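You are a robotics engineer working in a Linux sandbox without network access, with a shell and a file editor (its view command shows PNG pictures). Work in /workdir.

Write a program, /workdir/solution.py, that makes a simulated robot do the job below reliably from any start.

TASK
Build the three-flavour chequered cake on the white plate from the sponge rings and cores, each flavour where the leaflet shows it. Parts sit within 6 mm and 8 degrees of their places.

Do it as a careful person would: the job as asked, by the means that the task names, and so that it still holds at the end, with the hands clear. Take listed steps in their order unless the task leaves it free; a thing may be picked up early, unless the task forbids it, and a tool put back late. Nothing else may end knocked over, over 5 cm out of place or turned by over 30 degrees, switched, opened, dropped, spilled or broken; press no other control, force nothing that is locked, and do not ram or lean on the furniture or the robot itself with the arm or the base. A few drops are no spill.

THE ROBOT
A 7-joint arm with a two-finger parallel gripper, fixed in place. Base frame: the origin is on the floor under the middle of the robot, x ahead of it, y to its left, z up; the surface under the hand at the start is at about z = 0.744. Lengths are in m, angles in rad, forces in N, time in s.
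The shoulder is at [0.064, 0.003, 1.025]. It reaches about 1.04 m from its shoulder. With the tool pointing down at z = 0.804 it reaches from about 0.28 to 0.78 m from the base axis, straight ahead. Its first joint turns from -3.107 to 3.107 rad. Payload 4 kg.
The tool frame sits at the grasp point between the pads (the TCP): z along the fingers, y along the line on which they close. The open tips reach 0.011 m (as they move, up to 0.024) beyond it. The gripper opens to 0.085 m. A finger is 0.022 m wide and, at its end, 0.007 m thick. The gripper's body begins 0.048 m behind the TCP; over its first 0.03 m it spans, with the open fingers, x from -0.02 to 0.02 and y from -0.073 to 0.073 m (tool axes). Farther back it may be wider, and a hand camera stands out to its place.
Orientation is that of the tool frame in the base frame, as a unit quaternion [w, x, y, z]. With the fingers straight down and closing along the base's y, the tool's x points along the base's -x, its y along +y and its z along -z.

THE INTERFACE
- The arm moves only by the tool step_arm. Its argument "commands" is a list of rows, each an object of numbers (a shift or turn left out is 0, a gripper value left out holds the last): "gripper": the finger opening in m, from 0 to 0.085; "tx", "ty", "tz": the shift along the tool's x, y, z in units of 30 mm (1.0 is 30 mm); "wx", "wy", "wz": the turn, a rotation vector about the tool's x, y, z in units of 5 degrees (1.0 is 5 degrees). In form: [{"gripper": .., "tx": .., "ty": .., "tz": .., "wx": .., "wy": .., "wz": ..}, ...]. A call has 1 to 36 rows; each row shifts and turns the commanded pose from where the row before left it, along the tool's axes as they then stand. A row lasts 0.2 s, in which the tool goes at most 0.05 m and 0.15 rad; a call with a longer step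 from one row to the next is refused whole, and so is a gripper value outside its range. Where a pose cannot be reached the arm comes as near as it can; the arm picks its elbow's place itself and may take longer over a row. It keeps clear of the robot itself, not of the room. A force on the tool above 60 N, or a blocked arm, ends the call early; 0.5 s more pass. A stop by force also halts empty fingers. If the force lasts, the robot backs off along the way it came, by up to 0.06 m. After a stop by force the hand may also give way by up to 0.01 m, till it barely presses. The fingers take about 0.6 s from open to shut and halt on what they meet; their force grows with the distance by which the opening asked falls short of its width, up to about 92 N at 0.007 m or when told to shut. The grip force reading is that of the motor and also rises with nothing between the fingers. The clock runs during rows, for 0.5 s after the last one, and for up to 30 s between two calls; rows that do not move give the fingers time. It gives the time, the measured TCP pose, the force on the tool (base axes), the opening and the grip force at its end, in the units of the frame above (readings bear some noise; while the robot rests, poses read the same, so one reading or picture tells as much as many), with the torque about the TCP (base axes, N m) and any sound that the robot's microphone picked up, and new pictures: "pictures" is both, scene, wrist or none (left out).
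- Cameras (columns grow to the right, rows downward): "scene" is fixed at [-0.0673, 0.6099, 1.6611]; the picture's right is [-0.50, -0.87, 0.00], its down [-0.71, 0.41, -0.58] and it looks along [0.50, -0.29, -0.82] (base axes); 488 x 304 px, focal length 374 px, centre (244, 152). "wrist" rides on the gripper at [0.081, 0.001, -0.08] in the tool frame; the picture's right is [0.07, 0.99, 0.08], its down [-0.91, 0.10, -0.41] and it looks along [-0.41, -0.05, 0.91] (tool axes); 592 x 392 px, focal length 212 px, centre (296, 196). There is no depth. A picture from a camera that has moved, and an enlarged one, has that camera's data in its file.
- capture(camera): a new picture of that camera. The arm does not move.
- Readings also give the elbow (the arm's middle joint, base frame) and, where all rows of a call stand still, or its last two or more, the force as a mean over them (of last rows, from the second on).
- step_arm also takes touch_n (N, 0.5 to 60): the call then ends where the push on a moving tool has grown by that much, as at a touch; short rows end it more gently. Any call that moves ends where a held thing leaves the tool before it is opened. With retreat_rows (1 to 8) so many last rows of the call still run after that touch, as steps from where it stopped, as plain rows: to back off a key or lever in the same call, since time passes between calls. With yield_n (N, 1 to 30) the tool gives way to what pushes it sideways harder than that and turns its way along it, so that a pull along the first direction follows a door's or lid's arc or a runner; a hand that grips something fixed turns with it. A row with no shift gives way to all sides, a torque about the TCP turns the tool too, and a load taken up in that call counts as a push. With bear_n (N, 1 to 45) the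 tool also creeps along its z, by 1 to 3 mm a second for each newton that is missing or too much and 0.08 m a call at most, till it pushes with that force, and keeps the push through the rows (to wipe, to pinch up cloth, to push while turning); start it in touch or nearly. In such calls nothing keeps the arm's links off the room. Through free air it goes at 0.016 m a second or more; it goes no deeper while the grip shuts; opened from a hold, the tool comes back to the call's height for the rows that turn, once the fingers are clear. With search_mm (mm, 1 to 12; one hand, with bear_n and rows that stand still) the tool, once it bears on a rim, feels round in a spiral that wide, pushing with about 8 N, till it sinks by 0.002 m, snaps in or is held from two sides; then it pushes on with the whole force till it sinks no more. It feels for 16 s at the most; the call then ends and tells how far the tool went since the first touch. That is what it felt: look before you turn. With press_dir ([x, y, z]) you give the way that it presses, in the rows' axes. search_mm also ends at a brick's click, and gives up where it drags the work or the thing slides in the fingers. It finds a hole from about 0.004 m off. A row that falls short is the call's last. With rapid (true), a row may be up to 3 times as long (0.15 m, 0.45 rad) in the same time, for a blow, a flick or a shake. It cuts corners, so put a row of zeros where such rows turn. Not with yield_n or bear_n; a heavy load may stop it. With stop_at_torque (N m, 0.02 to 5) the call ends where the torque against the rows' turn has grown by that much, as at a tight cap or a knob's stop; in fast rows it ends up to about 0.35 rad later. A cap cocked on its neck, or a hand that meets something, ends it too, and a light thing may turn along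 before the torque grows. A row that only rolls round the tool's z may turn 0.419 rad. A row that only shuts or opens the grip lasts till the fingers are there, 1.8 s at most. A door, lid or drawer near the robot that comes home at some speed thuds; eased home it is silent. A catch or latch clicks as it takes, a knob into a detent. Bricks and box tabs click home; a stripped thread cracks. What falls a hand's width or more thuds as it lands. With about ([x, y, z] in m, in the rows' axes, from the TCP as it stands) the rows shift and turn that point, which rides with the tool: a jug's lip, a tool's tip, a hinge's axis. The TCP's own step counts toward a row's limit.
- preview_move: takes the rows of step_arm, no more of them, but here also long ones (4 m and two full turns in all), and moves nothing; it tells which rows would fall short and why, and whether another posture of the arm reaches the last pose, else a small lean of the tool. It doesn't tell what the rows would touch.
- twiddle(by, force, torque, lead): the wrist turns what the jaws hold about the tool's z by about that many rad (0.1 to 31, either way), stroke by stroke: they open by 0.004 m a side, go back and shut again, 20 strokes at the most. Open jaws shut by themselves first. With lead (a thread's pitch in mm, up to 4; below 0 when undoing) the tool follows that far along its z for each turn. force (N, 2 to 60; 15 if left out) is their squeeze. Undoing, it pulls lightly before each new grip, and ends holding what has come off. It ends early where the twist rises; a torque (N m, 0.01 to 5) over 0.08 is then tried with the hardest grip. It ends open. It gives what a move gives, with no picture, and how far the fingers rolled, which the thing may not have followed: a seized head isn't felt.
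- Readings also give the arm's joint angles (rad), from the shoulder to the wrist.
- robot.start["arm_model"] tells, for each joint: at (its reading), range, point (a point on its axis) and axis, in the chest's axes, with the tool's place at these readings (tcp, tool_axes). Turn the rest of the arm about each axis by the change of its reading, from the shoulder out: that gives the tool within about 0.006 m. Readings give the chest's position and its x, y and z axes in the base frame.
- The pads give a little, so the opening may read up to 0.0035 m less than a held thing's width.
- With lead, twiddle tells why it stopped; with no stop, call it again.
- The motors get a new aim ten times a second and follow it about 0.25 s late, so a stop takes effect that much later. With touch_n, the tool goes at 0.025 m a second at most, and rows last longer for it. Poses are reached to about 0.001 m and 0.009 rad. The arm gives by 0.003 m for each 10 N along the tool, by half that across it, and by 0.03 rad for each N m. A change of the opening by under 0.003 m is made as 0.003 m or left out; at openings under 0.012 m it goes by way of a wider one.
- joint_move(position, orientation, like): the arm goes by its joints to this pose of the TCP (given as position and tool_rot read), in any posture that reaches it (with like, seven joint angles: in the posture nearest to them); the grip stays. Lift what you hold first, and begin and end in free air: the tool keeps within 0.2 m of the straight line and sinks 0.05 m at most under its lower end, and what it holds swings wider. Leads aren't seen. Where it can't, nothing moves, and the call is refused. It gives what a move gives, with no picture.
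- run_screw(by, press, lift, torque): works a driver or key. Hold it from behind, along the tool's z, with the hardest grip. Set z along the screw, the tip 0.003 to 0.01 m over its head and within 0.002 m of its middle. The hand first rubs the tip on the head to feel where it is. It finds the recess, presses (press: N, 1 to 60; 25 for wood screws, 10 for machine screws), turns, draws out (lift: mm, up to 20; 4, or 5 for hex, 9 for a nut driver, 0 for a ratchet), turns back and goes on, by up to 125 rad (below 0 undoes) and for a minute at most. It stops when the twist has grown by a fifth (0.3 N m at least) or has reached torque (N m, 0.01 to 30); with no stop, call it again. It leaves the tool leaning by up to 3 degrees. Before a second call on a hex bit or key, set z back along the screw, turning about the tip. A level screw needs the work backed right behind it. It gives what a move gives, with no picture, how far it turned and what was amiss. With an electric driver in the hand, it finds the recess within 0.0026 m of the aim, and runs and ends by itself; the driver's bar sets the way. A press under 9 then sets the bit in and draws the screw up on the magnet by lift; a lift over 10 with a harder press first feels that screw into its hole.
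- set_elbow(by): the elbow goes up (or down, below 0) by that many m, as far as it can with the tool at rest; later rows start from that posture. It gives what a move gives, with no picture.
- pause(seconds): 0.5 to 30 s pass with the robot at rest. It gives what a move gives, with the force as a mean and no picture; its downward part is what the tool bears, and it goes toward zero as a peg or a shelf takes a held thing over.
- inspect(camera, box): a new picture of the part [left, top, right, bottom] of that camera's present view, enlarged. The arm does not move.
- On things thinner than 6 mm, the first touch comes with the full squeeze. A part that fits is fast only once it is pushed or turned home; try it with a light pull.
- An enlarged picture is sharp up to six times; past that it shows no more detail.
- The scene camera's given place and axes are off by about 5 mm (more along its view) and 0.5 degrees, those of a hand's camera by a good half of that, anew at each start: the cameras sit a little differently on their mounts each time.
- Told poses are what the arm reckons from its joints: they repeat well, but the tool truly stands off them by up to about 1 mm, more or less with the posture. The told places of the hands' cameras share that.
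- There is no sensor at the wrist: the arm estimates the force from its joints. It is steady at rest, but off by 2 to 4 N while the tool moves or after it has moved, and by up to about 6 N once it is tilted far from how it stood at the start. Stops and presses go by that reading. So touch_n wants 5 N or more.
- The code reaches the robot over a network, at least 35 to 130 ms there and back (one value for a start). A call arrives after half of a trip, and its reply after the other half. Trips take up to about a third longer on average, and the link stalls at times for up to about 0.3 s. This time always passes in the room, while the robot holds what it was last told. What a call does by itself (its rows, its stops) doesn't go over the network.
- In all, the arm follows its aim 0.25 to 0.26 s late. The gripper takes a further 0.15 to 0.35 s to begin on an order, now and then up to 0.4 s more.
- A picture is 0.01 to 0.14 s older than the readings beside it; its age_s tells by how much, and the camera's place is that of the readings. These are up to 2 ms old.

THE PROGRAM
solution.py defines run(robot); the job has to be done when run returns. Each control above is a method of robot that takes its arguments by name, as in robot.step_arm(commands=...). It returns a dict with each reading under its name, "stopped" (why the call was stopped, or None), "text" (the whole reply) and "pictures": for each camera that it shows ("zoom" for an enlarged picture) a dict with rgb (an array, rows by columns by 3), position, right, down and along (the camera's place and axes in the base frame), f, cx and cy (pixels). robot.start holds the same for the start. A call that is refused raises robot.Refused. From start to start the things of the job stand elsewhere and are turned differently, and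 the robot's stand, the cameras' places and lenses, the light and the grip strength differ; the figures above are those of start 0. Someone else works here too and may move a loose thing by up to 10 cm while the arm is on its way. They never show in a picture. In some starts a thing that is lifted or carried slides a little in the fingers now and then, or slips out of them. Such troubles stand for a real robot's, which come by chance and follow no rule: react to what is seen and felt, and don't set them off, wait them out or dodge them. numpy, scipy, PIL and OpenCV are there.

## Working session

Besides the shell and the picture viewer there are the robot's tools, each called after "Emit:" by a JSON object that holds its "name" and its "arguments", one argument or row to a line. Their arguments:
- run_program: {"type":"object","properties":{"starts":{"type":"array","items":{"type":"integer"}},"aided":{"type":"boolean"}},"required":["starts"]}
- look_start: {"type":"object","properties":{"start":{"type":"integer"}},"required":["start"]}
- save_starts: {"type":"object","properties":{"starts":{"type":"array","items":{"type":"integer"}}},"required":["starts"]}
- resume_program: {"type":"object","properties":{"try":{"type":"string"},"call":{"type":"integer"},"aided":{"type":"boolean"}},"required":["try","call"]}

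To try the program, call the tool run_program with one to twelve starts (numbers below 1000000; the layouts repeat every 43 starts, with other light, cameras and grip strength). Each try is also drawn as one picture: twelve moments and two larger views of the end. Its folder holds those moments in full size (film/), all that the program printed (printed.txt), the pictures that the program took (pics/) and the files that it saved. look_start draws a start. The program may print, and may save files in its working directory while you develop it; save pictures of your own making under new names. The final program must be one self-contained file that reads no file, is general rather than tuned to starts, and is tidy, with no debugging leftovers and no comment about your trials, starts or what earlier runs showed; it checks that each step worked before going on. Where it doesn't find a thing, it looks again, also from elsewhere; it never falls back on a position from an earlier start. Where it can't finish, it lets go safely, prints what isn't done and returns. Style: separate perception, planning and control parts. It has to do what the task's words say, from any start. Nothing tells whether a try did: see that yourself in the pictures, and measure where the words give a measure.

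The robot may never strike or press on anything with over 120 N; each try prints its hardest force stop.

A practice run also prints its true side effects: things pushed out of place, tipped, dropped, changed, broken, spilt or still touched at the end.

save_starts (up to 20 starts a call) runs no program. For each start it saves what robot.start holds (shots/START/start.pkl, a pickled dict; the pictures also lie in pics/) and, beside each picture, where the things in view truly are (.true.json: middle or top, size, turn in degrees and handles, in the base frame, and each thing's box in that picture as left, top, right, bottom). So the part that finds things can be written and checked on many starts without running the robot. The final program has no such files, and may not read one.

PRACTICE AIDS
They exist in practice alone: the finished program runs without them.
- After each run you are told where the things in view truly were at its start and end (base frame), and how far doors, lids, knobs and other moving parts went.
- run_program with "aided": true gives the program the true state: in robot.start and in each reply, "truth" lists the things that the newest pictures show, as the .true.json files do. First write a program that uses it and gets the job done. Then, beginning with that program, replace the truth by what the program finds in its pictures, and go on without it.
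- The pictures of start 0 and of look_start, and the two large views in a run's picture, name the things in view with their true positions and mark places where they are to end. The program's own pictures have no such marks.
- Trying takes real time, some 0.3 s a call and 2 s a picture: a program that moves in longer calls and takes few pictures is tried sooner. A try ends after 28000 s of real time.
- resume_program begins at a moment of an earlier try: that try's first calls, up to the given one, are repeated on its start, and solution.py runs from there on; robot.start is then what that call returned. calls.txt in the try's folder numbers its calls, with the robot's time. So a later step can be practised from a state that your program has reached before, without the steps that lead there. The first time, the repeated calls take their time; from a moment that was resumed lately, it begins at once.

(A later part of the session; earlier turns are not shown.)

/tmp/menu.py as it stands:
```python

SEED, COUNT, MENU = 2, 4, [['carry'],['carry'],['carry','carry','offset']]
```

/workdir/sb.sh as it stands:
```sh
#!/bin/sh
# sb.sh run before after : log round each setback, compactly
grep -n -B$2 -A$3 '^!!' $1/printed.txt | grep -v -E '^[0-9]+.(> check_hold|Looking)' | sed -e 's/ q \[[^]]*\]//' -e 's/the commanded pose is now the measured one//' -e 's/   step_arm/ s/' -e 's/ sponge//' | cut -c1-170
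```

```bash
cd /workdir && ls && wc -l src/*.py && cat mk.sh mkf.sh
```

```text
__pycache__
col.pkl
cols.pkl
cols.py
conv14.py
conv15.py
dev.py
ds.py
ed.py
grips.py
l1.py
last.py
leafrect.pkl
leafs.py
leafviews.pkl
lib_base.py
m1.py
m2.py
m3.py
m4.py
mk.sh
mkf.sh
mont.py
ov.py
pics
runs
sb.sh
seats.py
shots
slides.py
solution.py
src
src_v1
stack.py
start0
surv.py
t1.py
t10.py
t11.py
t12.py
t13.py
t14.py
t15.py
t16.py
t17.py
t18.py
t19.py
t2.py
t20.py
t21.py
t22.py
t23.py
t24.py
t25.py
t26.py
t27.py
t28.py
t29.py
t3.py
t30.py
t31.py
t32.py
t4.py
t5.py
t6.py
t7.py
t8.py
t9.py
tr.py
unused.py
v
   140 src/a_head.py
   108 src/aided_build.py
   273 src/b_view.py
   360 src/c_find.py
   130 src/d_leaf.py
    97 src/e_scene.py
   294 src/f_plan.py
   104 src/g_arm.py
   362 src/h_job.py
    67 src/x_base.py
    91 src/x_collect.py
    81 src/y_faults.py
    25 src/y_pitch.py
    75 src/z_debug.py
  2207 total
#!/bin/sh
# mk.sh            -> final program;  mk.sh debug [extra files] -> with the debugging wrapper
cd /workdir
if [ "$1" = debug ]; then shift; cat src/[a-h]_*.py "$@" src/z_debug.py > solution.py; else cat src/[a-h]_*.py > solution.py; fi
python3 -m py_compile solution.py && python3 -m pyflakes solution.py 2>/dev/null; awk 'length>100{print FILENAME": "FNR}' src/[a-h]_*.py; wc -l solution.py
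#!/bin/sh
# mkf.sh SEED COUNT "MENU" : debug build with injected faults
cd /workdir
printf '\nSEED, COUNT, MENU = %s, %s, %s\n' "$1" "$2" "$3" > /tmp/menu.py
./mk.sh debug /tmp/menu.py src/y_faults.py
```

```bash
cd /workdir && cat src/h_job.py
```

```text
# ======================================================================================
# The job
# ======================================================================================

MOST_SETBACKS = 13  # in a row, before the job is given up
VARIATIONS = (0.0, 0.5, -0.5, 1.0, -1.0)


def title(name):
    kind, flavour = name
    return f"the {flavour} {kind}"


class Job:
    """Decides from what is known what to do next, does it, and checks it."""

    def __init__(self, robot):
        self.arm = Arm(robot)
        self.scene = None
        self.recipe = None
        self.taken = None   # the next part, as it looked where it was last picked up
        self.held = None    # the part in the fingers, in the tool's frame
        self.has_slid = False
        self.setbacks = 0
        self.failed_grasps = []

    @property
    def steps_left(self):
        return self.recipe[len(self.scene.cake):]

    @property
    def needs_centring(self):
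        """A layer that can't be pushed back may stay as it is, if it is only just off."""
        tolerance = LAYER_TOLERANCE if self.setbacks < 4 else 1.5 * LAYER_TOLERANCE
        return np.linalg.norm(self.scene.layer_offset) > tolerance

    @property
    def variation(self):
        """Moves the viewpoints, so that each new look after a setback is from elsewhere."""
        return VARIATIONS[self.setbacks % len(VARIATIONS)]

    def build(self):
        self.arm.unwind()
        while self.recipe is None or self.steps_left or self.needs_centring:
            try:
                self.next_step()
            except Setback as setback:
                self.setbacks += 1
                if self.setbacks > MOST_SETBACKS:
                    raise
                print(f"Looking again: {setback}.")
                self.back_off()
                if self.setbacks % 4 == 0 and not self.held:
                    self.start_afresh()

    def next_step(self):
        if self.scene is None:
            self.survey()
        elif self.recipe is None:
            self.read_leaflet()
        elif self.held:
            self.deliver()
        elif self.steps_left and self.steps_left[0] not in self.scene.loose:
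            self.search(self.steps_left[0])
        elif self.needs_centring:
            self.centre_layer()
        elif self.scene.is_halfway_in(self.scene.loose[self.steps_left[0]]):
            self.press_home(self.steps_left[0])
        else:
            self.fetch(self.steps_left[0])

    # ---- Moving about and looking -----------------------------------------------------

    def travel(self, goal, opening=None):
        points = hand_points(max(self.arm.opening, opening or 0.0), self.held)
        obstacles = self.scene.obstacles() if self.scene else []
        self.arm.move(*plan_route(self.arm.aim, goal, points, obstacles),
                      speed=0.15 if self.held else 0.2, opening=opening)

    def go_home(self):
        with suppress(Setback):
            self.travel(HOME)
        self.arm.unwind()

    def start_afresh(self):
        """Forgets the loose parts, in case a wrong find is what keeps a step from working."""
        self.go_home()
        if self.scene:
            self.scene.loose.clear()

    def back_off(self):
        """Rises straight out of whatever the hand was doing, and sees what it still holds."""
        with suppress(Setback):
            rise = np.clip(HOME.position[2] - 0.15 - self.arm.pose.position[2], 0.0, LIFT)
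            self.arm.move(within_reach(self.arm.pose.shifted(UP * rise)), speed=0.06)
        if self.held:
            with suppress(Setback):
                self.check_hold(self.arm.look())

    def look_from(self, poses):
        views = []
        for pose in poses:
            self.travel(pose, None if self.held else WIDE_OPEN)
            view = self.arm.look()
            views.append(self.check_hold(view) if self.held else view)
        return views

    def look_closely(self, target, aside):
        """Two views of a spot, from high enough for the fingers to clear the cake."""
        highest = max(body.centre[2] for body in self.scene.bodies())
        poses = close_views(target, max(0.2, highest + 0.165 - target[2]), aside, self.variation)
        return self.look_from(sorted(poses, key=lambda pose: level_distance(
            pose.position, self.arm.pose.position)))

    def check_hold(self, view):
        """Measures how the part lies in the fingers, and gives the view of what is behind it."""
        expected = self.held.carried(view.tool)
        if expected.kind == "core" and keeps_its_place(view, expected):
            return view.without([expected])
        part = find_again([view], expected)
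        fingers = view.tool.to_base(finger_points(self.arm.opening))
        # From so near, wood grain alone can lend a core's short outline some support.
        if (part is None or part.distance(fingers).min() > 0.003
                or (part.kind == "core" and part.support < 0.65)):
            self.held, self.scene.loose[expected.name] = None, self.taken
            raise Setback(f"{title(expected.name)} is not in the fingers")
        held = steadied(part, expected.axis).carried(view.tool.inverse())
        self.held = replace(held, axis=-held.axis * np.sign(held.axis[2]))
        self.has_slid = part.kind == "core"
        return view.without([part])

    # ---- Getting to know the scene ----------------------------------------------------

    def survey(self):
        """Finds the plate, the parts and the board, and calibrates the camera on them."""
        home = within_reach(HOME.shifted([0.0, 0.2 * self.variation, 0.0]))
        wide = self.look_from([home])
        plate = find_plate(wide[0], COUNTER_LEVEL + BOARD_THICKNESS + RIM_OVER_BOARD)
        if plate is None:
            raise Setback("the plate is not to be seen")
        wide += self.look_from(overviews(plate.centre - [0.05, 0.0, 0.0], self.variation))
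        views = wide + self.look_from(calibration_views(plate))
        correction = calibrate(views, [plate])
        if any(find_edges(view, plate, 3).support < WELL_SUPPORTED
               for view in views if share_shown(view, plate) > 0.5):
            raise Setback("the plate is not where it was")
        scene = Scene(plate)
        scene.add_parts(wide, list(product(KINDS, FLAVOURS)), scene.board_level)
        if len(scene.loose) < 6:
            raise Setback("too few of the parts are to be seen")
        self.arm.mount_error += correction + calibrate(views, scene.bodies())
        scene.board = find_board(wide, plate, scene.bodies())
        self.scene, self.setbacks = scene, 0

    def read_leaflet(self):
        scene = self.scene
        view, = self.look_from([leaflet_view(scene.plate, self.variation)])
        self.go_home()
        scene.sheet = find_sheet(view, scene.plate, scene.board_level - BOARD_THICKNESS)
        self.recipe = read_recipe(view, scene.sheet) if scene.sheet else None
        if self.recipe is None:
            raise Setback("the leaflet could not be read")
        self.setbacks = 0

    def look_over_board(self):
        """Brings the places of all things up to date, and gives the views that it took."""
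        scene = self.scene
        views = self.look_from(overviews(scene.board.middle, self.variation))
        if not scene.follow_stack(views):
            raise Setback("the plate is not to be seen")
        scene.follow_parts(views, list(scene.loose))
        missing = [name for name in self.steps_left[bool(self.held):] if name not in scene.loose]
        if missing:
            scene.add_parts(views, missing, scene.board_level)
        return views

    def search(self, name):
        """Looks for a lost part: in its seat, about the board, and on top of other things."""
        scene = self.scene
        if self.taken and (self.check_seat() or name in scene.loose):
            return
        views = self.look_over_board()
        highest = max(body.centre[2] + body.height for body in scene.bodies())
        for level in np.arange(scene.board_level + 0.015, highest, 0.015):
            if name not in scene.loose:
                scene.add_parts(views, [name], level)
        if name not in scene.loose:
            raise Setback(f"{title(name)} is not to be seen")

    # ---- Handling a part --------------------------------------------------------------

    def fetch(self, name):
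        scene, arm = self.scene, self.arm
        if arm.is_wound_up:
            self.go_home()
        spot = scene.loose[name].centre
        views = self.look_closely(spot, aside=0.07)
        scene.follow_parts(views, [part.name for part in scene.loose.values()
                                   if level_distance(part.centre, spot) < part.radius + 0.07])
        if name not in scene.loose:
            raise Setback(f"{title(name)} is not where it was")
        part = steadied(scene.loose[name], UP)
        axes = plan_grasp(part, scene.seat(part), scene.obstacles(but=name), self.failed_grasps)
        if axes is None:
            raise Setback(f"the fingers can't get at {title(name)}")
        self.travel(grasp_stroke(part, axes).hover, grip_for(part).entry)

        last_view, others = arm.look(), scene.bodies(but=name)
        part = measure(views + [last_view], part, others)
        if not (recognised(part) and appears_in(last_view, part, others)):
            del scene.loose[name]
            raise Setback(f"{title(name)} is not where it was")
        self.failed_grasps.append(axes)
        self.grasp(steadied(part, UP), axes)
        self.failed_grasps.pop()

    def grasp(self, part, axes):
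        arm, stroke = self.arm, grasp_stroke(part, axes)
        arm.move(stroke.hover)
        arm.feel_along(stroke.end)
        arm.take_hold(grip_for(part, fingers=axes[:, 2]))
        self.taken = self.scene.loose.pop(part.name)
        self.held, self.has_slid = part.carried(arm.pose.inverse()), False
        arm.move(stroke.end.shifted(UP * LIFT), speed=0.08)
        self.check_hold(arm.look())

    def deliver(self):
        name = self.held.name
        stroke = self.line_up()
        if stroke is None:
            self.set_down()
            raise Setback(f"{title(name)} needs another grip")
        self.put(stroke)
        if not self.check_seat():
            raise Setback(f"{title(name)} does not sit in its place")

    def line_up(self):
        """Brings the held part over its seat. Gives the stroke into it; None if there is none."""
        scene = self.scene
        for rise in (0.0, 0.0, 0.015, 0.03):
            stroke, _ = plan_placing(self.held, scene.seat(self.held), True, scene.obstacles())
            if stroke is None:
                return None
            self.travel(within_reach(lookout(stroke.hover, self.held).shifted(UP * rise)))
            if not scene.follow_stack([self.check_hold(self.arm.look())]):
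                self.look_over_board()
                continue
            # One view can't tell well how a core lies that has slid, so a new grip is safer.
            if self.has_slid and self.setbacks < 3:
                return None
            part = self.held.carried(stroke.hover)
            miss = scene.seat(part).centre + UP * (part.height + HOVER) - part.centre
            if np.linalg.norm(miss * [1, 1, 2]) < 0.003 and part.tilt < 0.02:
                return Stroke(*(pose.shifted(miss * [1, 1, 0]) for pose in stroke))
        raise Setback(f"{title(self.held.name)} does not line up with its place")

    def put(self, stroke):
        arm = self.arm
        arm.move(stroke.hover)
        arm.feel_along(stroke.end)
        self.let_go()

    def let_go(self):
        self.arm.set_opening(grip_for(self.held).release)
        self.held = None
        self.arm.move(within_reach(self.arm.aim.shifted(UP * 0.04)), speed=0.08)

    def set_down(self):
        """Puts the held part on a free spot of the board."""
        scene = self.scene
        for seat in free_seats(self.held, scene.board, scene.bodies()):
            stroke, _ = plan_placing(self.held, seat, False, scene.obstacles())
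            if stroke:
                self.travel(stroke.hover)
                self.check_hold(self.arm.look())
                self.put(stroke)
                scene.loose[seat.name] = seat
                return
        raise Setback(f"there is no room to set {title(self.held.name)} down")

    def press_home(self, name):
        """Eases down a core that has stuck on its way into the ring."""
        stroke = plan_press(self.scene.seat(self.scene.loose[name]))
        self.travel(stroke.hover, PRESSING_OPENING)
        self.taken = self.scene.loose.pop(name)
        self.arm.feel_along(stroke.end, speed=0.008)
        self.arm.move(stroke.hover, speed=0.08)
        if not self.check_seat():
            raise Setback(f"{title(name)} does not sit in its place")

    def centre_layer(self):
        """Pushes the top layer back over the plate's middle."""
        scene, arm = self.scene, self.arm
        stroke = plan_nudge(scene.top_layer, scene.layer_offset, scene.obstacles())
        if stroke:
            above = within_reach(stroke.hover.shifted(UP * LIFT))
            self.travel(above, SHUT)
            arm.feel_along(stroke.hover)
            arm.feel_along(stroke.end, speed=0.01)
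            arm.move(stroke.hover, above, speed=0.08)
        self.look_at_cake([])
        if self.needs_centring:
            raise Setback("the top layer is off the middle")

    def look_at_cake(self, newcomers):
        """Measures the plate and the cake anew from two sides, and gives the views."""
        views = self.look_closely((self.scene.stack + newcomers)[-1].centre, aside=0.12)
        uncovered = [view.without(newcomers) for view in views]
        self.scene.follow_stack(uncovered)
        self.scene.follow_layers(uncovered)
        return views

    def check_seat(self):
        """Whether the part that was taken last sits in its place; if so, it joins the cake."""
        scene = self.scene
        views = self.look_at_cake([scene.seat(self.taken)])
        part = find_at_seat(views, scene.seat(self.taken), scene.stack)
        if part is None:
            return False
        if not scene.is_seated(part):
            scene.loose[part.name] = part
            return False
        scene.cake.append(replace(part, axis=UP) if part.hole else scene.seat(part))
        self.taken, self.setbacks, self.failed_grasps = None, 0, []
        return True

    # ---- Ending -----------------------------------------------------------------------

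    def withdraw(self):
        """Lets go of whatever is held, without dropping it, and takes the hand clear."""
        troubles = Setback, self.arm.robot.Refused
        with suppress(*troubles):
            self.back_off()
            if self.held:
                self.set_down()
        if self.held:
            bottom = self.held.carried(self.arm.pose).centre[2] - self.held.height / 2
            with suppress(*troubles):
                self.arm.feel_along(self.arm.pose.shifted(UP * (self.scene.board_level - bottom)))
            with suppress(*troubles):
                self.let_go()
        with suppress(*troubles):
            self.travel(HOME)

    def report(self):
        if self.recipe is None:
            return "Not done: no part of the cake is built."
        if self.steps_left:
            return f"Not done: the cake lacks {', '.join(map(title, self.steps_left))}."
        if self.needs_centring:
            return "Not done: the top layer lies off the plate's middle."
        return "The cake is built."


def run(robot):
    job = Job(robot)
    try:
        job.build()
    except (Setback, robot.Refused) as reason:
        print(f"Giving up: {reason}.")
    job.withdraw()
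    print(job.report())
```

```bash
cd /workdir && export OMP_NUM_THREADS=1 OPENBLAS_NUM_THREADS=1; ./sb.sh runs/036_start826957 12 3 | cut -c1-220 | head -70; cat src/y_faults.py
```

```text
358-< plan_grasp 0.3s lemon core err [-0.7 -0.   0.4] sup 0.87 tilt 0/0 lean 0 twist 0 pitch 0
359- s 8 334.2 [0.6278, -0.2267, 0.8303] w 0.0568 0.1 F [0.3, -1.6, 1.5] 
360-   pic 212
361-> grasp []
362- s 3 335.4 [0.6275, -0.227, 0.8294] w 0.0568 0.1 F [0.2, -1.0, 1.7] 
363- s 8 337.6 [0.6276, -0.2267, 0.8007] w 0.0568 0.1 F [0.3, -1.1, 1.1] 
364- s 1 338.7 [0.6277, -0.2267, 0.8011] w 0.0451 0.9 F [0.3, -1.1, 2.0] 
365-   pause 0 339.7 [0.6277, -0.2267, 0.8011] w 0.0451 1.1 F [0.4, -1.0, 2.1] 
366- s 6 341.5 [0.6275, -0.2266, 0.8508] w 0.0451 0.6 F [0.4, -1.9, 0.2] 
367-   pic 218
369-< keeps_its_place 0.0s False
370:!! the lemon core is not in the fingers
372-> back_off []
373- s 7 343.7 [0.6277, -0.2267, 0.901] w 0.0451 0.1 F [-0.5, -1.5, -1.1] 
374-> fetch [('core', 'lemon')]
375- s 7 345.6 [0.5661, -0.1481, 0.9048] w 0.0848 0.0 F [-0.1, -1.5, 0.2] 
376-   pic 221
377- s 7 347.6 [0.5486, -0.2877, 0.9046] w 0.0848 0.0 F [2.5, 0.0, -0.2] 
378-   pic 223
379:!! the lemon core is not where it was
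381-> back_off []
382- s 7 350.5 [0.5488, -0.2876, 0.9551] w 0.0848 0.0 F [0.1, -1.2, -0.7] 


# ---- fault injection for practice (not part of the final program) ----
_F = dict(rng=None, plan={}, now=None)
_MENU = MENU
def _fault_setup(job):
    if _F['rng'] is None:
        rng = _F['rng'] = np.random.default_rng(int(job.arm.robot.start['pictures']['wrist']['rgb'].sum()) + SEED)
        for i in rng.choice(9, COUNT, replace=False):
            m = _MENU[i % 3]
            if m: _F['plan'][int(i)] = m[rng.integers(len(m))]
def _note(job, s):
    print('FAULT', s); _SUM.append('#%d %s' % (len(job.scene.cake), s))
def _drop(job, s):
    g = grip_for(job.held); _note(job, s)
    job.arm.set_opening(g.release); job.arm.robot.pause(seconds=1.0); job.arm.set_opening(g.hold)
    job.arm.aim = job.arm.pose
    raise Setback('left')
_grasp0, _travel0, _put0 = Job.grasp, Job.travel, Job.put
def _grasp(job, part, axes):
    _fault_setup(job); rng = _F['rng']
    _F['now'] = _F['plan'].pop(len(job.scene.cake), None)
    if _F['now'] == 'slide':
        d = axes @ np.array([rng.uniform(-1, 1) * (0.003 if part.hole else 0.007), 0, -rng.uniform(0.001, 0.008 if part.hole else 0.004)])
        r = turn(axes[:, 1] * rng.uniform(-0.2, 0.2))
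        _note(job, 'slide %s %.0f' % ((d * 1e3).round(), np.degrees(np.linalg.norm(turn_vector(r)))))
        arm, stroke = job.arm, grasp_stroke(part, axes)
        arm.move(Pose(stroke.hover.position + d, r @ axes)); arm.feel_along(Pose(stroke.end.position + d, r @ axes)); arm.take_hold(grip_for(part))
        job.taken = job.scene.loose.pop(part.name)
        job.held, job.has_slid = part.carried(stroke.end.inverse()), False
        arm.move(Pose(stroke.end.position + d + UP * 0.03, r @ axes), stroke.end.shifted(UP * LIFT), speed=0.08)
        job.check_hold(arm.look()); return
    _grasp0(job, part, axes)
    if _F['now'] == 'lift': _F['now'] = None; _drop(job, 'lift')
def _travel(job, goal, opening=None):
    if job.held and _F['now'] == 'carry':
        _F['now'] = None; share = _F['rng'].uniform(0.1, 1.0)
        poses = [job.arm.aim]
        for g in plan_route(job.arm.aim, goal, hand_points(job.arm.opening, job.held), job.scene.obstacles()): poses += eased(poses[-1], g, 0.15)
        poses = poses[:max(2, round(share * len(poses)))]
        job.arm.reading = job.arm.robot.step_arm(commands=[row(*p) for p in zip(poses, poses[1:])][:36])
        _drop(job, 'carry %.2f d%.0f h%.0f' % (share, 1e3 * level_distance(job.held.carried(job.arm.pose).centre, job.scene.plate.centre), 1e3 * (job.held.carried(job.arm.pose).centre[2] - job.scene.board_level)))
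    _travel0(job, goal, opening)
def _put(job, stroke):
    if _F['now'] == 'offset':
        _F['now'] = None; d = level_direction(_F['rng'].uniform(0, 6.3)) * _F['rng'].uniform(0.004, 0.008)
        _note(job, 'offset %s' % (d[:2] * 1e3).round()); stroke = Stroke(*(p.shifted(d) for p in stroke))
    _put0(job, stroke)
Job.grasp, Job.travel, Job.put = _grasp, _travel, _put
_seat0 = Job.check_seat
def _seat(job):
    if _F['now'] == 'push':
        _F['now'] = None; scene, arm = job.scene, job.arm
        for _ in range(10):
            d = level_direction(_F['rng'].uniform(0, 6.3)) * _F['rng'].uniform(0.005, 0.010)
            stroke = plan_nudge([scene.top_layer[0], Body('core', 9 * UP)], d, scene.obstacles())
            if stroke: break
        if stroke:
            _note(job, 'push %s' % (-d[:2] * 1e3).round())
            above = within_reach(stroke.hover.shifted(UP * LIFT))
            job.travel(above, SHUT); arm.feel_along(stroke.hover); arm.feel_along(stroke.end, speed=0.01); arm.move(stroke.hover, above, speed=0.08)
        else: _note(job, 'no push')
    return _seat0(job)
Job.check_seat = _seat
_plan0, _fetch0 = plan_grasp, Job.fetch
def _fetch(job, name):
    _fault_setup(job); _F['job'] = job; _fetch0(job, name)
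Job.fetch = _fetch
def plan_grasp(part, seat, obstacles, failed):
    job = _F['job']
    if _F['plan'].get(len(job.scene.cake)) == 'pitch':
        for p in ([_F['rng'].choice([25, 30, 35, 40, 45])] if part.hole else (80, 70, 60)):
            options = []
            for sg, side, spin in product((1, -1), (1, -1), np.radians(np.arange(0, 360, 10))):
                axes = turn(swing(UP, side * part.axis)) @ hand_axes(bearing(part.centre) + spin, sg * np.radians(p))
                if axes[2, 2] > -0.5: continue
                st = grasp_stroke(part, axes)
                options.append((strain([*st, st.end.shifted(UP * LIFT)]) + axes[2, 1] ** 2, st, hand_points(grip_for(part).entry), axes))
            axes, c = cheapest(options, obstacles)
            if c < 2: _note(job, 'pitch %d' % p); return axes
    return _plan0(part, seat, obstacles, failed)
```

```bash
cd /workdir && cat src/a_head.py src/b_view.py
```

```text
"""Builds the three-flavour chequered cake on the white plate, as the leaflet shows it.

The file has five parts: geometry, perception (pictures to poses and flavours), planning
(poses to grasps), control (grasps to rows for the arm) and the job that ties them together.
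Lengths are in metres and angles in radians, in the robot's base frame.
"""
from contextlib import suppress
from copy import copy
from dataclasses import dataclass, field, replace
from itertools import permutations, product
from typing import NamedTuple

import cv2
import numpy as np
from scipy.optimize import linear_sum_assignment
from scipy.spatial.transform import Rotation

# ======================================================================================
# Geometry
# ======================================================================================

UP = np.array([0.0, 0.0, 1.0])
KINDS = ("large ring", "small ring", "core")
FLAVOURS = ("cocoa", "lemon", "cherry")

# Outer radius, inner radius and height at scale 1. The plate's figures are those of its rim.
SHAPES = {
    "large ring": (0.069, 0.0461, 0.025),
    "small ring": (0.0452, 0.0231, 0.025),
    "core": (0.02215, 0.0, 0.025),
    "plate": (0.0863, 0.0, 0.003),
}
CHAMFER = 0.0013
RIM_OVER_BOARD = 0.013
RIM_OVER_PLATE_FLOOR = 0.004
BOARD_THICKNESS = 0.0175
COUNTER_LEVEL = 0.744  # a first guess only


def unit(vectors):
    return vectors / np.maximum(np.linalg.norm(vectors, axis=-1, keepdims=True), 1e-12)


def turn(rotation_vector):
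    return Rotation.from_rotvec(rotation_vector).as_matrix()


def turn_vector(matrix):
    return Rotation.from_matrix(matrix).as_rotvec()


def angle(a, b):
    return float(np.arccos(np.clip(a @ b, -1, 1)))


def swing(a, b):
    """The rotation vector that takes direction a to direction b by the shortest way."""
    return unit(np.cross(a, b)) * angle(a, b)


def level_direction(heading):
    return np.array([np.cos(heading), np.sin(heading), 0.0])


def level_distance(a, b):
    return float(np.linalg.norm((a - b)[:2]))


def tip_length(opening):
    """How far the fingertips reach beyond the TCP; they swing on an arc as the jaws move."""
    return np.sqrt(0.0572 ** 2 - (opening / 2 - 0.005) ** 2) - 0.0327


class Pose(NamedTuple):
    """A pose of the tool; the columns of `axes` are its x, y and z."""
    position: np.ndarray
    axes: np.ndarray

    def shifted(self, shift):
        return Pose(self.position + shift, self.axes)

    def to_base(self, points):
        return self.position + points @ self.axes.T

    def inverse(self):
        return Pose(-self.position @ self.axes, self.axes.T)


@dataclass(eq=False)
class Body:
    """A ring, a core or the plate's rim, and what a picture told about it."""
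    kind: str
    centre: np.ndarray
    scale: float = 1.0
    axis: np.ndarray = field(default_factory=UP.copy)
    support: float = 0.0
    colour: np.ndarray = None
    flavour: str = None

    @property
    def name(self):
        return self.kind, self.flavour

    @property
    def radius(self):
        return SHAPES[self.kind][0] * self.scale

    @property
    def hole(self):
        return SHAPES[self.kind][1] * self.scale

    @property
    def height(self):
        return SHAPES[self.kind][2] * self.scale

    @property
    def tilt(self):
        return float(np.arccos(min(1.0, abs(self.axis[2]))))

    def shifted(self, shift):
        return replace(self, centre=self.centre + shift)

    def carried(self, pose):
        return replace(self, centre=pose.to_base(self.centre), axis=pose.axes @ self.axis)

    def distance(self, points):
        """The distance of points from the surface, below zero inside."""
        offset = points - self.centre
        along = offset @ self.axis
        across = np.sqrt(np.maximum((offset ** 2).sum(-1) - along ** 2, 0))
        radial = across - self.radius
        if self.hole:
            radial = np.maximum(radial, self.hole - across)
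        if self.kind == "plate":  # its floor lies lower than its rim
            along = along + (RIM_OVER_PLATE_FLOOR + self.height / 2) * (across < 0.7 * self.radius)
        axial = np.abs(along) - self.height / 2
        outside = np.hypot(np.maximum(radial, 0), np.maximum(axial, 0))
        return outside + np.minimum(np.maximum(radial, axial), 0)


# ======================================================================================
# Perception
# ======================================================================================

class View:
    """A picture of the wrist camera, with a mask of what the hand hides in it."""

    def __init__(self, picture, tool, opening, mount_error):
        self.rgb = picture["rgb"].astype(np.float32)
        self.eye = np.array(picture["position"], float)
        self.axes = np.array([picture["right"], picture["down"], picture["along"]], float)
        self.focal = picture["f"]
        self.middle = np.array([picture["cx"], picture["cy"]]) - 0.5
        self.tool = tool
        self.correct(mount_error)
        self.clear = np.zeros(self.rgb.shape[:2], np.uint8)
        self.clear[2:-2, 2:-2] = 1
        self._hide_hand(opening)

    def correct(self, error):
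        """Shifts and turns the camera by six numbers, given in its own axes."""
        self.eye = self.eye + error[:3] @ self.axes
        self.axes = turn(-error[3:]) @ self.axes

    def project(self, points):
        local = (points - self.eye) @ self.axes.T
        return self.middle + self.focal * local[..., :2] / np.maximum(local[..., 2:], 1e-3)

    def sample(self, pixels):
        """The colours at a two-dimensional array of pixel positions."""
        return cv2.remap(self.rgb, pixels.astype(np.float32), None, cv2.INTER_LINEAR,
                         borderMode=cv2.BORDER_REPLICATE)

    def shows(self, pixels):
        limit = np.array(self.clear.shape[::-1]) - 1
        index = np.clip(np.rint(pixels), 0, limit).astype(int)
        return self.clear[index[..., 1], index[..., 0]] > 0

    def without(self, bodies):
        """This view with some bodies masked out, to measure what lies behind them."""
        view = copy(self)
        view.clear = self.clear.copy()
        for body in bodies:
            frame = facing_frame(body, self.eye)
            covered = self._hull(np.vstack([circle(body, frame, body.radius + 0.002, side)
                                            for side in (1, -1)]))
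            if body.hole:
                top, bottom = (self._hull(circle(body, frame, body.hole - 0.002, side))
                               for side in (1, -1))
                covered &= ~(top & bottom)
            view.clear[covered] = 0
        return view

    def _hide_hand(self, opening):
        pad, tip = opening / 2, tip_length(opening)
        # Cuts through a finger: half width along x, inner and outer y, and z.
        fingertip = [(0.013, pad - 0.003, pad + 0.009, tip + 0.002),
                     (0.013, pad - 0.002, pad + 0.016, tip - 0.012),
                     (0.013, pad - 0.002, pad + 0.016, tip - 0.04)]
        linkage = [(0.021, pad + 0.001, pad + 0.033, tip - 0.038),
                   (0.022, 0.005, 0.078, -0.07), (0.022, 0.005, 0.078, -0.085)]
        palm = [(0.038, 0.0, 0.04, -0.068), (0.038, 0.0, 0.04, -0.085)]
        for cuts, side in product((fingertip, linkage, palm), (1, -1)):
            corners = np.array([(sign * x, side * y, z) for x, *ys, z in cuts
                                for y in ys for sign in (1, -1)])
            self.clear[self._hull(self.tool.to_base(corners))] = 0

    def _hull(self, points):
        pixels = np.clip(np.rint(self.project(points)), -5000, 5000).astype(np.int32)
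        return cv2.fillConvexPoly(np.zeros_like(self.clear), cv2.convexHull(pixels), 1) > 0


# ---- Fitting a body's outline to the edges in a picture -------------------------------

ROUND = np.linspace(0, 2 * np.pi, 60, endpoint=False)
COS, SIN = np.cos(ROUND), np.sin(ROUND)
CLEAR_EDGE = 0.03  # relative change of colour per pixel


def facing_frame(body, eye):
    """Rows x, y, z of the body's frame in which the eye lies at y = 0 and x, z > 0."""
    sight = eye - body.centre
    z = body.axis if sight @ body.axis > 0 else -body.axis
    y = unit(np.cross(z, sight + [1e-7, 2e-7, 0]))
    return np.array([np.cross(y, z), y, z])


def circle(body, frame, radius, side):
    """Points round the face that is turned to the eye (side 1) or away from it (-1)."""
    local = np.c_[radius * COS, radius * SIN, np.full_like(COS, side * body.height / 2)]
    return body.centre + local @ frame


def outline(body, eye):
    """Points on the edges that the eye sees, their directions, and how sharp they are."""
    frame = facing_frame(body, eye)
    out, _, over = frame @ (eye - body.centre)
    half, chamfer = body.height / 2, CHAMFER * body.scale
    tangents = np.c_[-SIN, COS, 0 * COS]
    pieces = []
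    for radius, outward in [(body.radius, 1), (body.hole, -1)][:2 if body.hole else 1]:
        facing = outward * (out * COS - radius)
        wall_seen = facing > 0
        flat_sight = np.abs(facing) > over - half
        for side in (1, -1):
            # The slope of the line of sight decides which border of the chamfer shows.
            crease = wall_seen & (side > 0)
            inset = chamfer * (flat_sight & ~crease)
            r, z = radius - outward * inset, side * (half - chamfer + inset)
            seen = wall_seen | (side > 0)
            if body.kind == "plate":
                seen &= ~crease
            if side < 0 and outward < 0:
                share = body.height / (over + half)
                seen &= np.hypot(r * COS + share * (out - r * COS), (1 - share) * r * SIN) < radius
            sharpness = np.where(crease, 0.4, 1.0)
            pieces.append(np.c_[r * COS, r * SIN, z, tangents, sharpness][seen])
    if out > 1.5 * body.radius and body.kind != "plate":
        x = body.radius ** 2 / out
        y = np.sqrt(body.radius ** 2 - x ** 2)
        pieces.append([(x, side * y, z * half, 0, 0, 1, 1)
                       for side in (1, -1) for z in (-0.6, -0.2, 0.2, 0.6)])
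    table = np.vstack(pieces)
    return body.centre + table[:, :3] @ frame, table[:, 3:6] @ frame, table[:, 6]


class Edges(NamedTuple):
    """The edges that were found beside a body's outline."""
    points: np.ndarray    # on the body
    slopes: np.ndarray    # pixels across the outline for each metre that a point shifts
    offsets: np.ndarray   # pixels from the outline to the edge
    weights: np.ndarray
    extent: float         # how much of the outline shows
    support: float        # the share of that which lies on a clear edge


def in_sight(points, eye, others):
    """Which points no other body hides from the eye."""
    rays = points[:, None] + np.geomspace(0.003, 0.1, 14)[:, None] * unit(eye - points)[:, None]
    free = np.ones(len(points), bool)
    for other in others:
        free &= other.distance(rays).min(1) > -0.0005
    return free


def find_edges(view, body, reach, others=()):
    """Looks for the strongest edge within `reach` pixels of each point of the outline."""
    points, tangents, sharpness = outline(body, view.eye)
    pixels = view.project(points)
    shown = view.shows(pixels)
    if others:
        shown &= in_sight(points, view.eye, others)
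    if shown.sum() < 8:
        return Edges(points[:0], points[:0], sharpness[:0], sharpness[:0], 0.0, 0.0)
    points, tangents, sharpness, pixels = (a[shown] for a in (points, tangents, sharpness, pixels))
    along = unit(view.project(points + 1e-4 * tangents) - pixels)
    across = along[:, ::-1] * [1, -1]

    steps = np.arange(-reach - 1.5, reach + 1.6, 0.5)
    lines = pixels[:, None] + steps[:, None] * across[:, None]
    colours = sum(view.sample(lines + k * along[:, None]) for k in (-1.5, 0, 1.5)) / 3
    change = (colours[:, 4:] + colours[:, 3:-1] - colours[:, 1:-3] - colours[:, :-4]) / 3
    mean = cv2.blur(colours, (9, 1))[:, 2:-2] + 12
    # Shadows and grain change the brightness only, so that counts less than a change of hue.
    brightness = np.linalg.norm(mean, axis=2)
    shading = (change * mean).sum(2) / brightness
    strength = np.sqrt(np.maximum((change ** 2).sum(2) - 0.88 * shading ** 2, 0))
    strength /= brightness.mean(1, keepdims=True)

    before, here, after = strength[:, :-2], strength[:, 1:-1], strength[:, 2:]
    steps = steps[3:-3]
    peaks = here * ((here >= before) & (here > after) & view.shows(lines[:, 3:-3]))
    best = np.argmax(np.sqrt(peaks) * np.exp(-0.5 * (steps / reach) ** 2), axis=1)
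    at = np.arange(len(best)), best
    bend = np.maximum(2 * here[at] - before[at] - after[at], 1e-6)
    offsets = steps[best] + np.clip(0.25 * (after[at] - before[at]) / bend, -0.25, 0.25)
    weights = sharpness * np.minimum(peaks[at] / CLEAR_EDGE, 1) ** 2

    depth = (points - view.eye) @ view.axes[2]
    radial = (across * (pixels - view.middle)).sum(1)
    slopes = np.c_[view.focal * across, -radial] @ view.axes / depth[:, None]
    leeway = np.maximum(1.0, 0.0008 * view.focal / depth)
    support = (weights * np.exp(-(offsets / leeway) ** 2)).sum() / sharpness.sum()
    return Edges(points, slopes, offsets, weights, sharpness.sum(), support)


def joint_support(found):
    """The support of several outlines together; a short stretch alone proves little."""
    extent = sum(edges.extent for edges in found)
    return float(sum(edges.extent * edges.support for edges in found) / max(extent, 20))


def body_slopes(body, edges):
    """How the outline's pixels follow a shift and a turn of the body."""
    return np.c_[edges.slopes, np.cross(edges.points - body.centre, edges.slopes)]


def robust_step(slopes, found, reach, drift, slack):
    """A least-squares step that discounts outliers and holds `drift` within about `slack`."""
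    slopes = np.vstack(slopes)
    offsets = np.concatenate([edges.offsets for edges in found])
    weights = np.concatenate([edges.weights for edges in found])
    step, stiffness = np.zeros(len(slack)), 1 / np.square(slack)
    for spread in (1.5 * reach, 0.75 * reach, 0.5 * reach):
        trust = weights / (1 + ((offsets - slopes @ step) / spread) ** 2) ** 2
        step = np.linalg.solve(slopes.T @ (slopes * trust[:, None]) + np.diag(stiffness),
                               slopes.T @ (trust * offsets) - stiffness * drift)
    return step


def fit(views, guess, others, reaches, rise, tilt):
    """Moves a body onto its edges; `rise` and `tilt` tell how unsure its height and tilt are."""
    body, slack = guess, [0.02, 0.02, rise, tilt, tilt, tilt]
    for reach in reaches:
        found = [find_edges(view, body, reach, others) for view in views]
        drift = np.r_[body.centre - guess.centre, swing(guess.axis, body.axis)]
        step = robust_step([body_slopes(body, edges) for edges in found], found, reach, drift,
                           slack)
        body = replace(body, centre=body.centre + step[:3], axis=turn(step[3:]) @ body.axis)
    return replace(body, support=joint_support([find_edges(view, body, 3, others)
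                                                for view in views]))


def fit_stack(views, bodies, shift):
    """Slides a stack of bodies, as one, onto its edges. Gives its shift and the support."""
    for reach in (8, 5, 3, 3):
        moved = [body.shifted(shift) for body in bodies]
        found = [find_edges(view, body, reach, [other for other in moved if other is not body])
                 for view, body in product(views, moved)]
        shift = shift + robust_step([edges.slopes for edges in found], found, reach, np.zeros(3),
                                    [0.01, 0.01, 1e-6])
    return shift, joint_support(found)


def calibrate(views, bodies):
    """Fits the bodies, their common scale and the camera's mount to all views at once.

    The bodies and views are changed in place; the change of the mount is returned.
    """
    slack = np.concatenate([[0.05], [0.003] * 3, [0.006] * 3]
                           + [[0.02] * 3 + [0.3] * 3] * len(bodies)
                           + [[0.0003] * 3 + [0.0007] * 3] * len(views))
    total = np.zeros(len(slack))
    blocks = [slice(start, start + 6) for start in range(1, len(slack), 6)]
    mount, of_body, of_view = blocks[0], blocks[1:1 + len(bodies)], blocks[1 + len(bodies):]
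    for index, reach in enumerate((7, 6, 5, 4, 3, 3, 3, 2, 2)):
        tables, found = [], []
        for (body, body_block), (view, view_block) in product(zip(bodies, of_body),
                                                              zip(views, of_view)):
            edges = find_edges(view, body, reach)
            if index > 3 and edges.support < 0.4:
                continue  # the body stood elsewhere when this picture was taken
            slopes = np.zeros((len(edges.points), len(slack)))
            slopes[:, 0] = (edges.slopes * (edges.points - body.centre)).sum(1)
            slopes[:, body_block] = body_slopes(body, edges)
            slopes[:, mount] = slopes[:, view_block] = -np.c_[
                edges.slopes @ view.axes.T,
                np.cross(edges.points - view.eye, edges.slopes) @ view.axes.T]
            tables.append(slopes)
            found.append(edges)
        if not found:
            break
        step = robust_step(tables, found, reach, total, slack)
        total += step
        for body, block in zip(bodies, of_body):
            body.scale *= 1 + step[0]
            body.centre = body.centre + step[block][:3]
            body.axis = turn(step[block][3:]) @ body.axis
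        for view, block in zip(views, of_view):
            view.correct(step[mount] + step[block])
    return total[mount]
```

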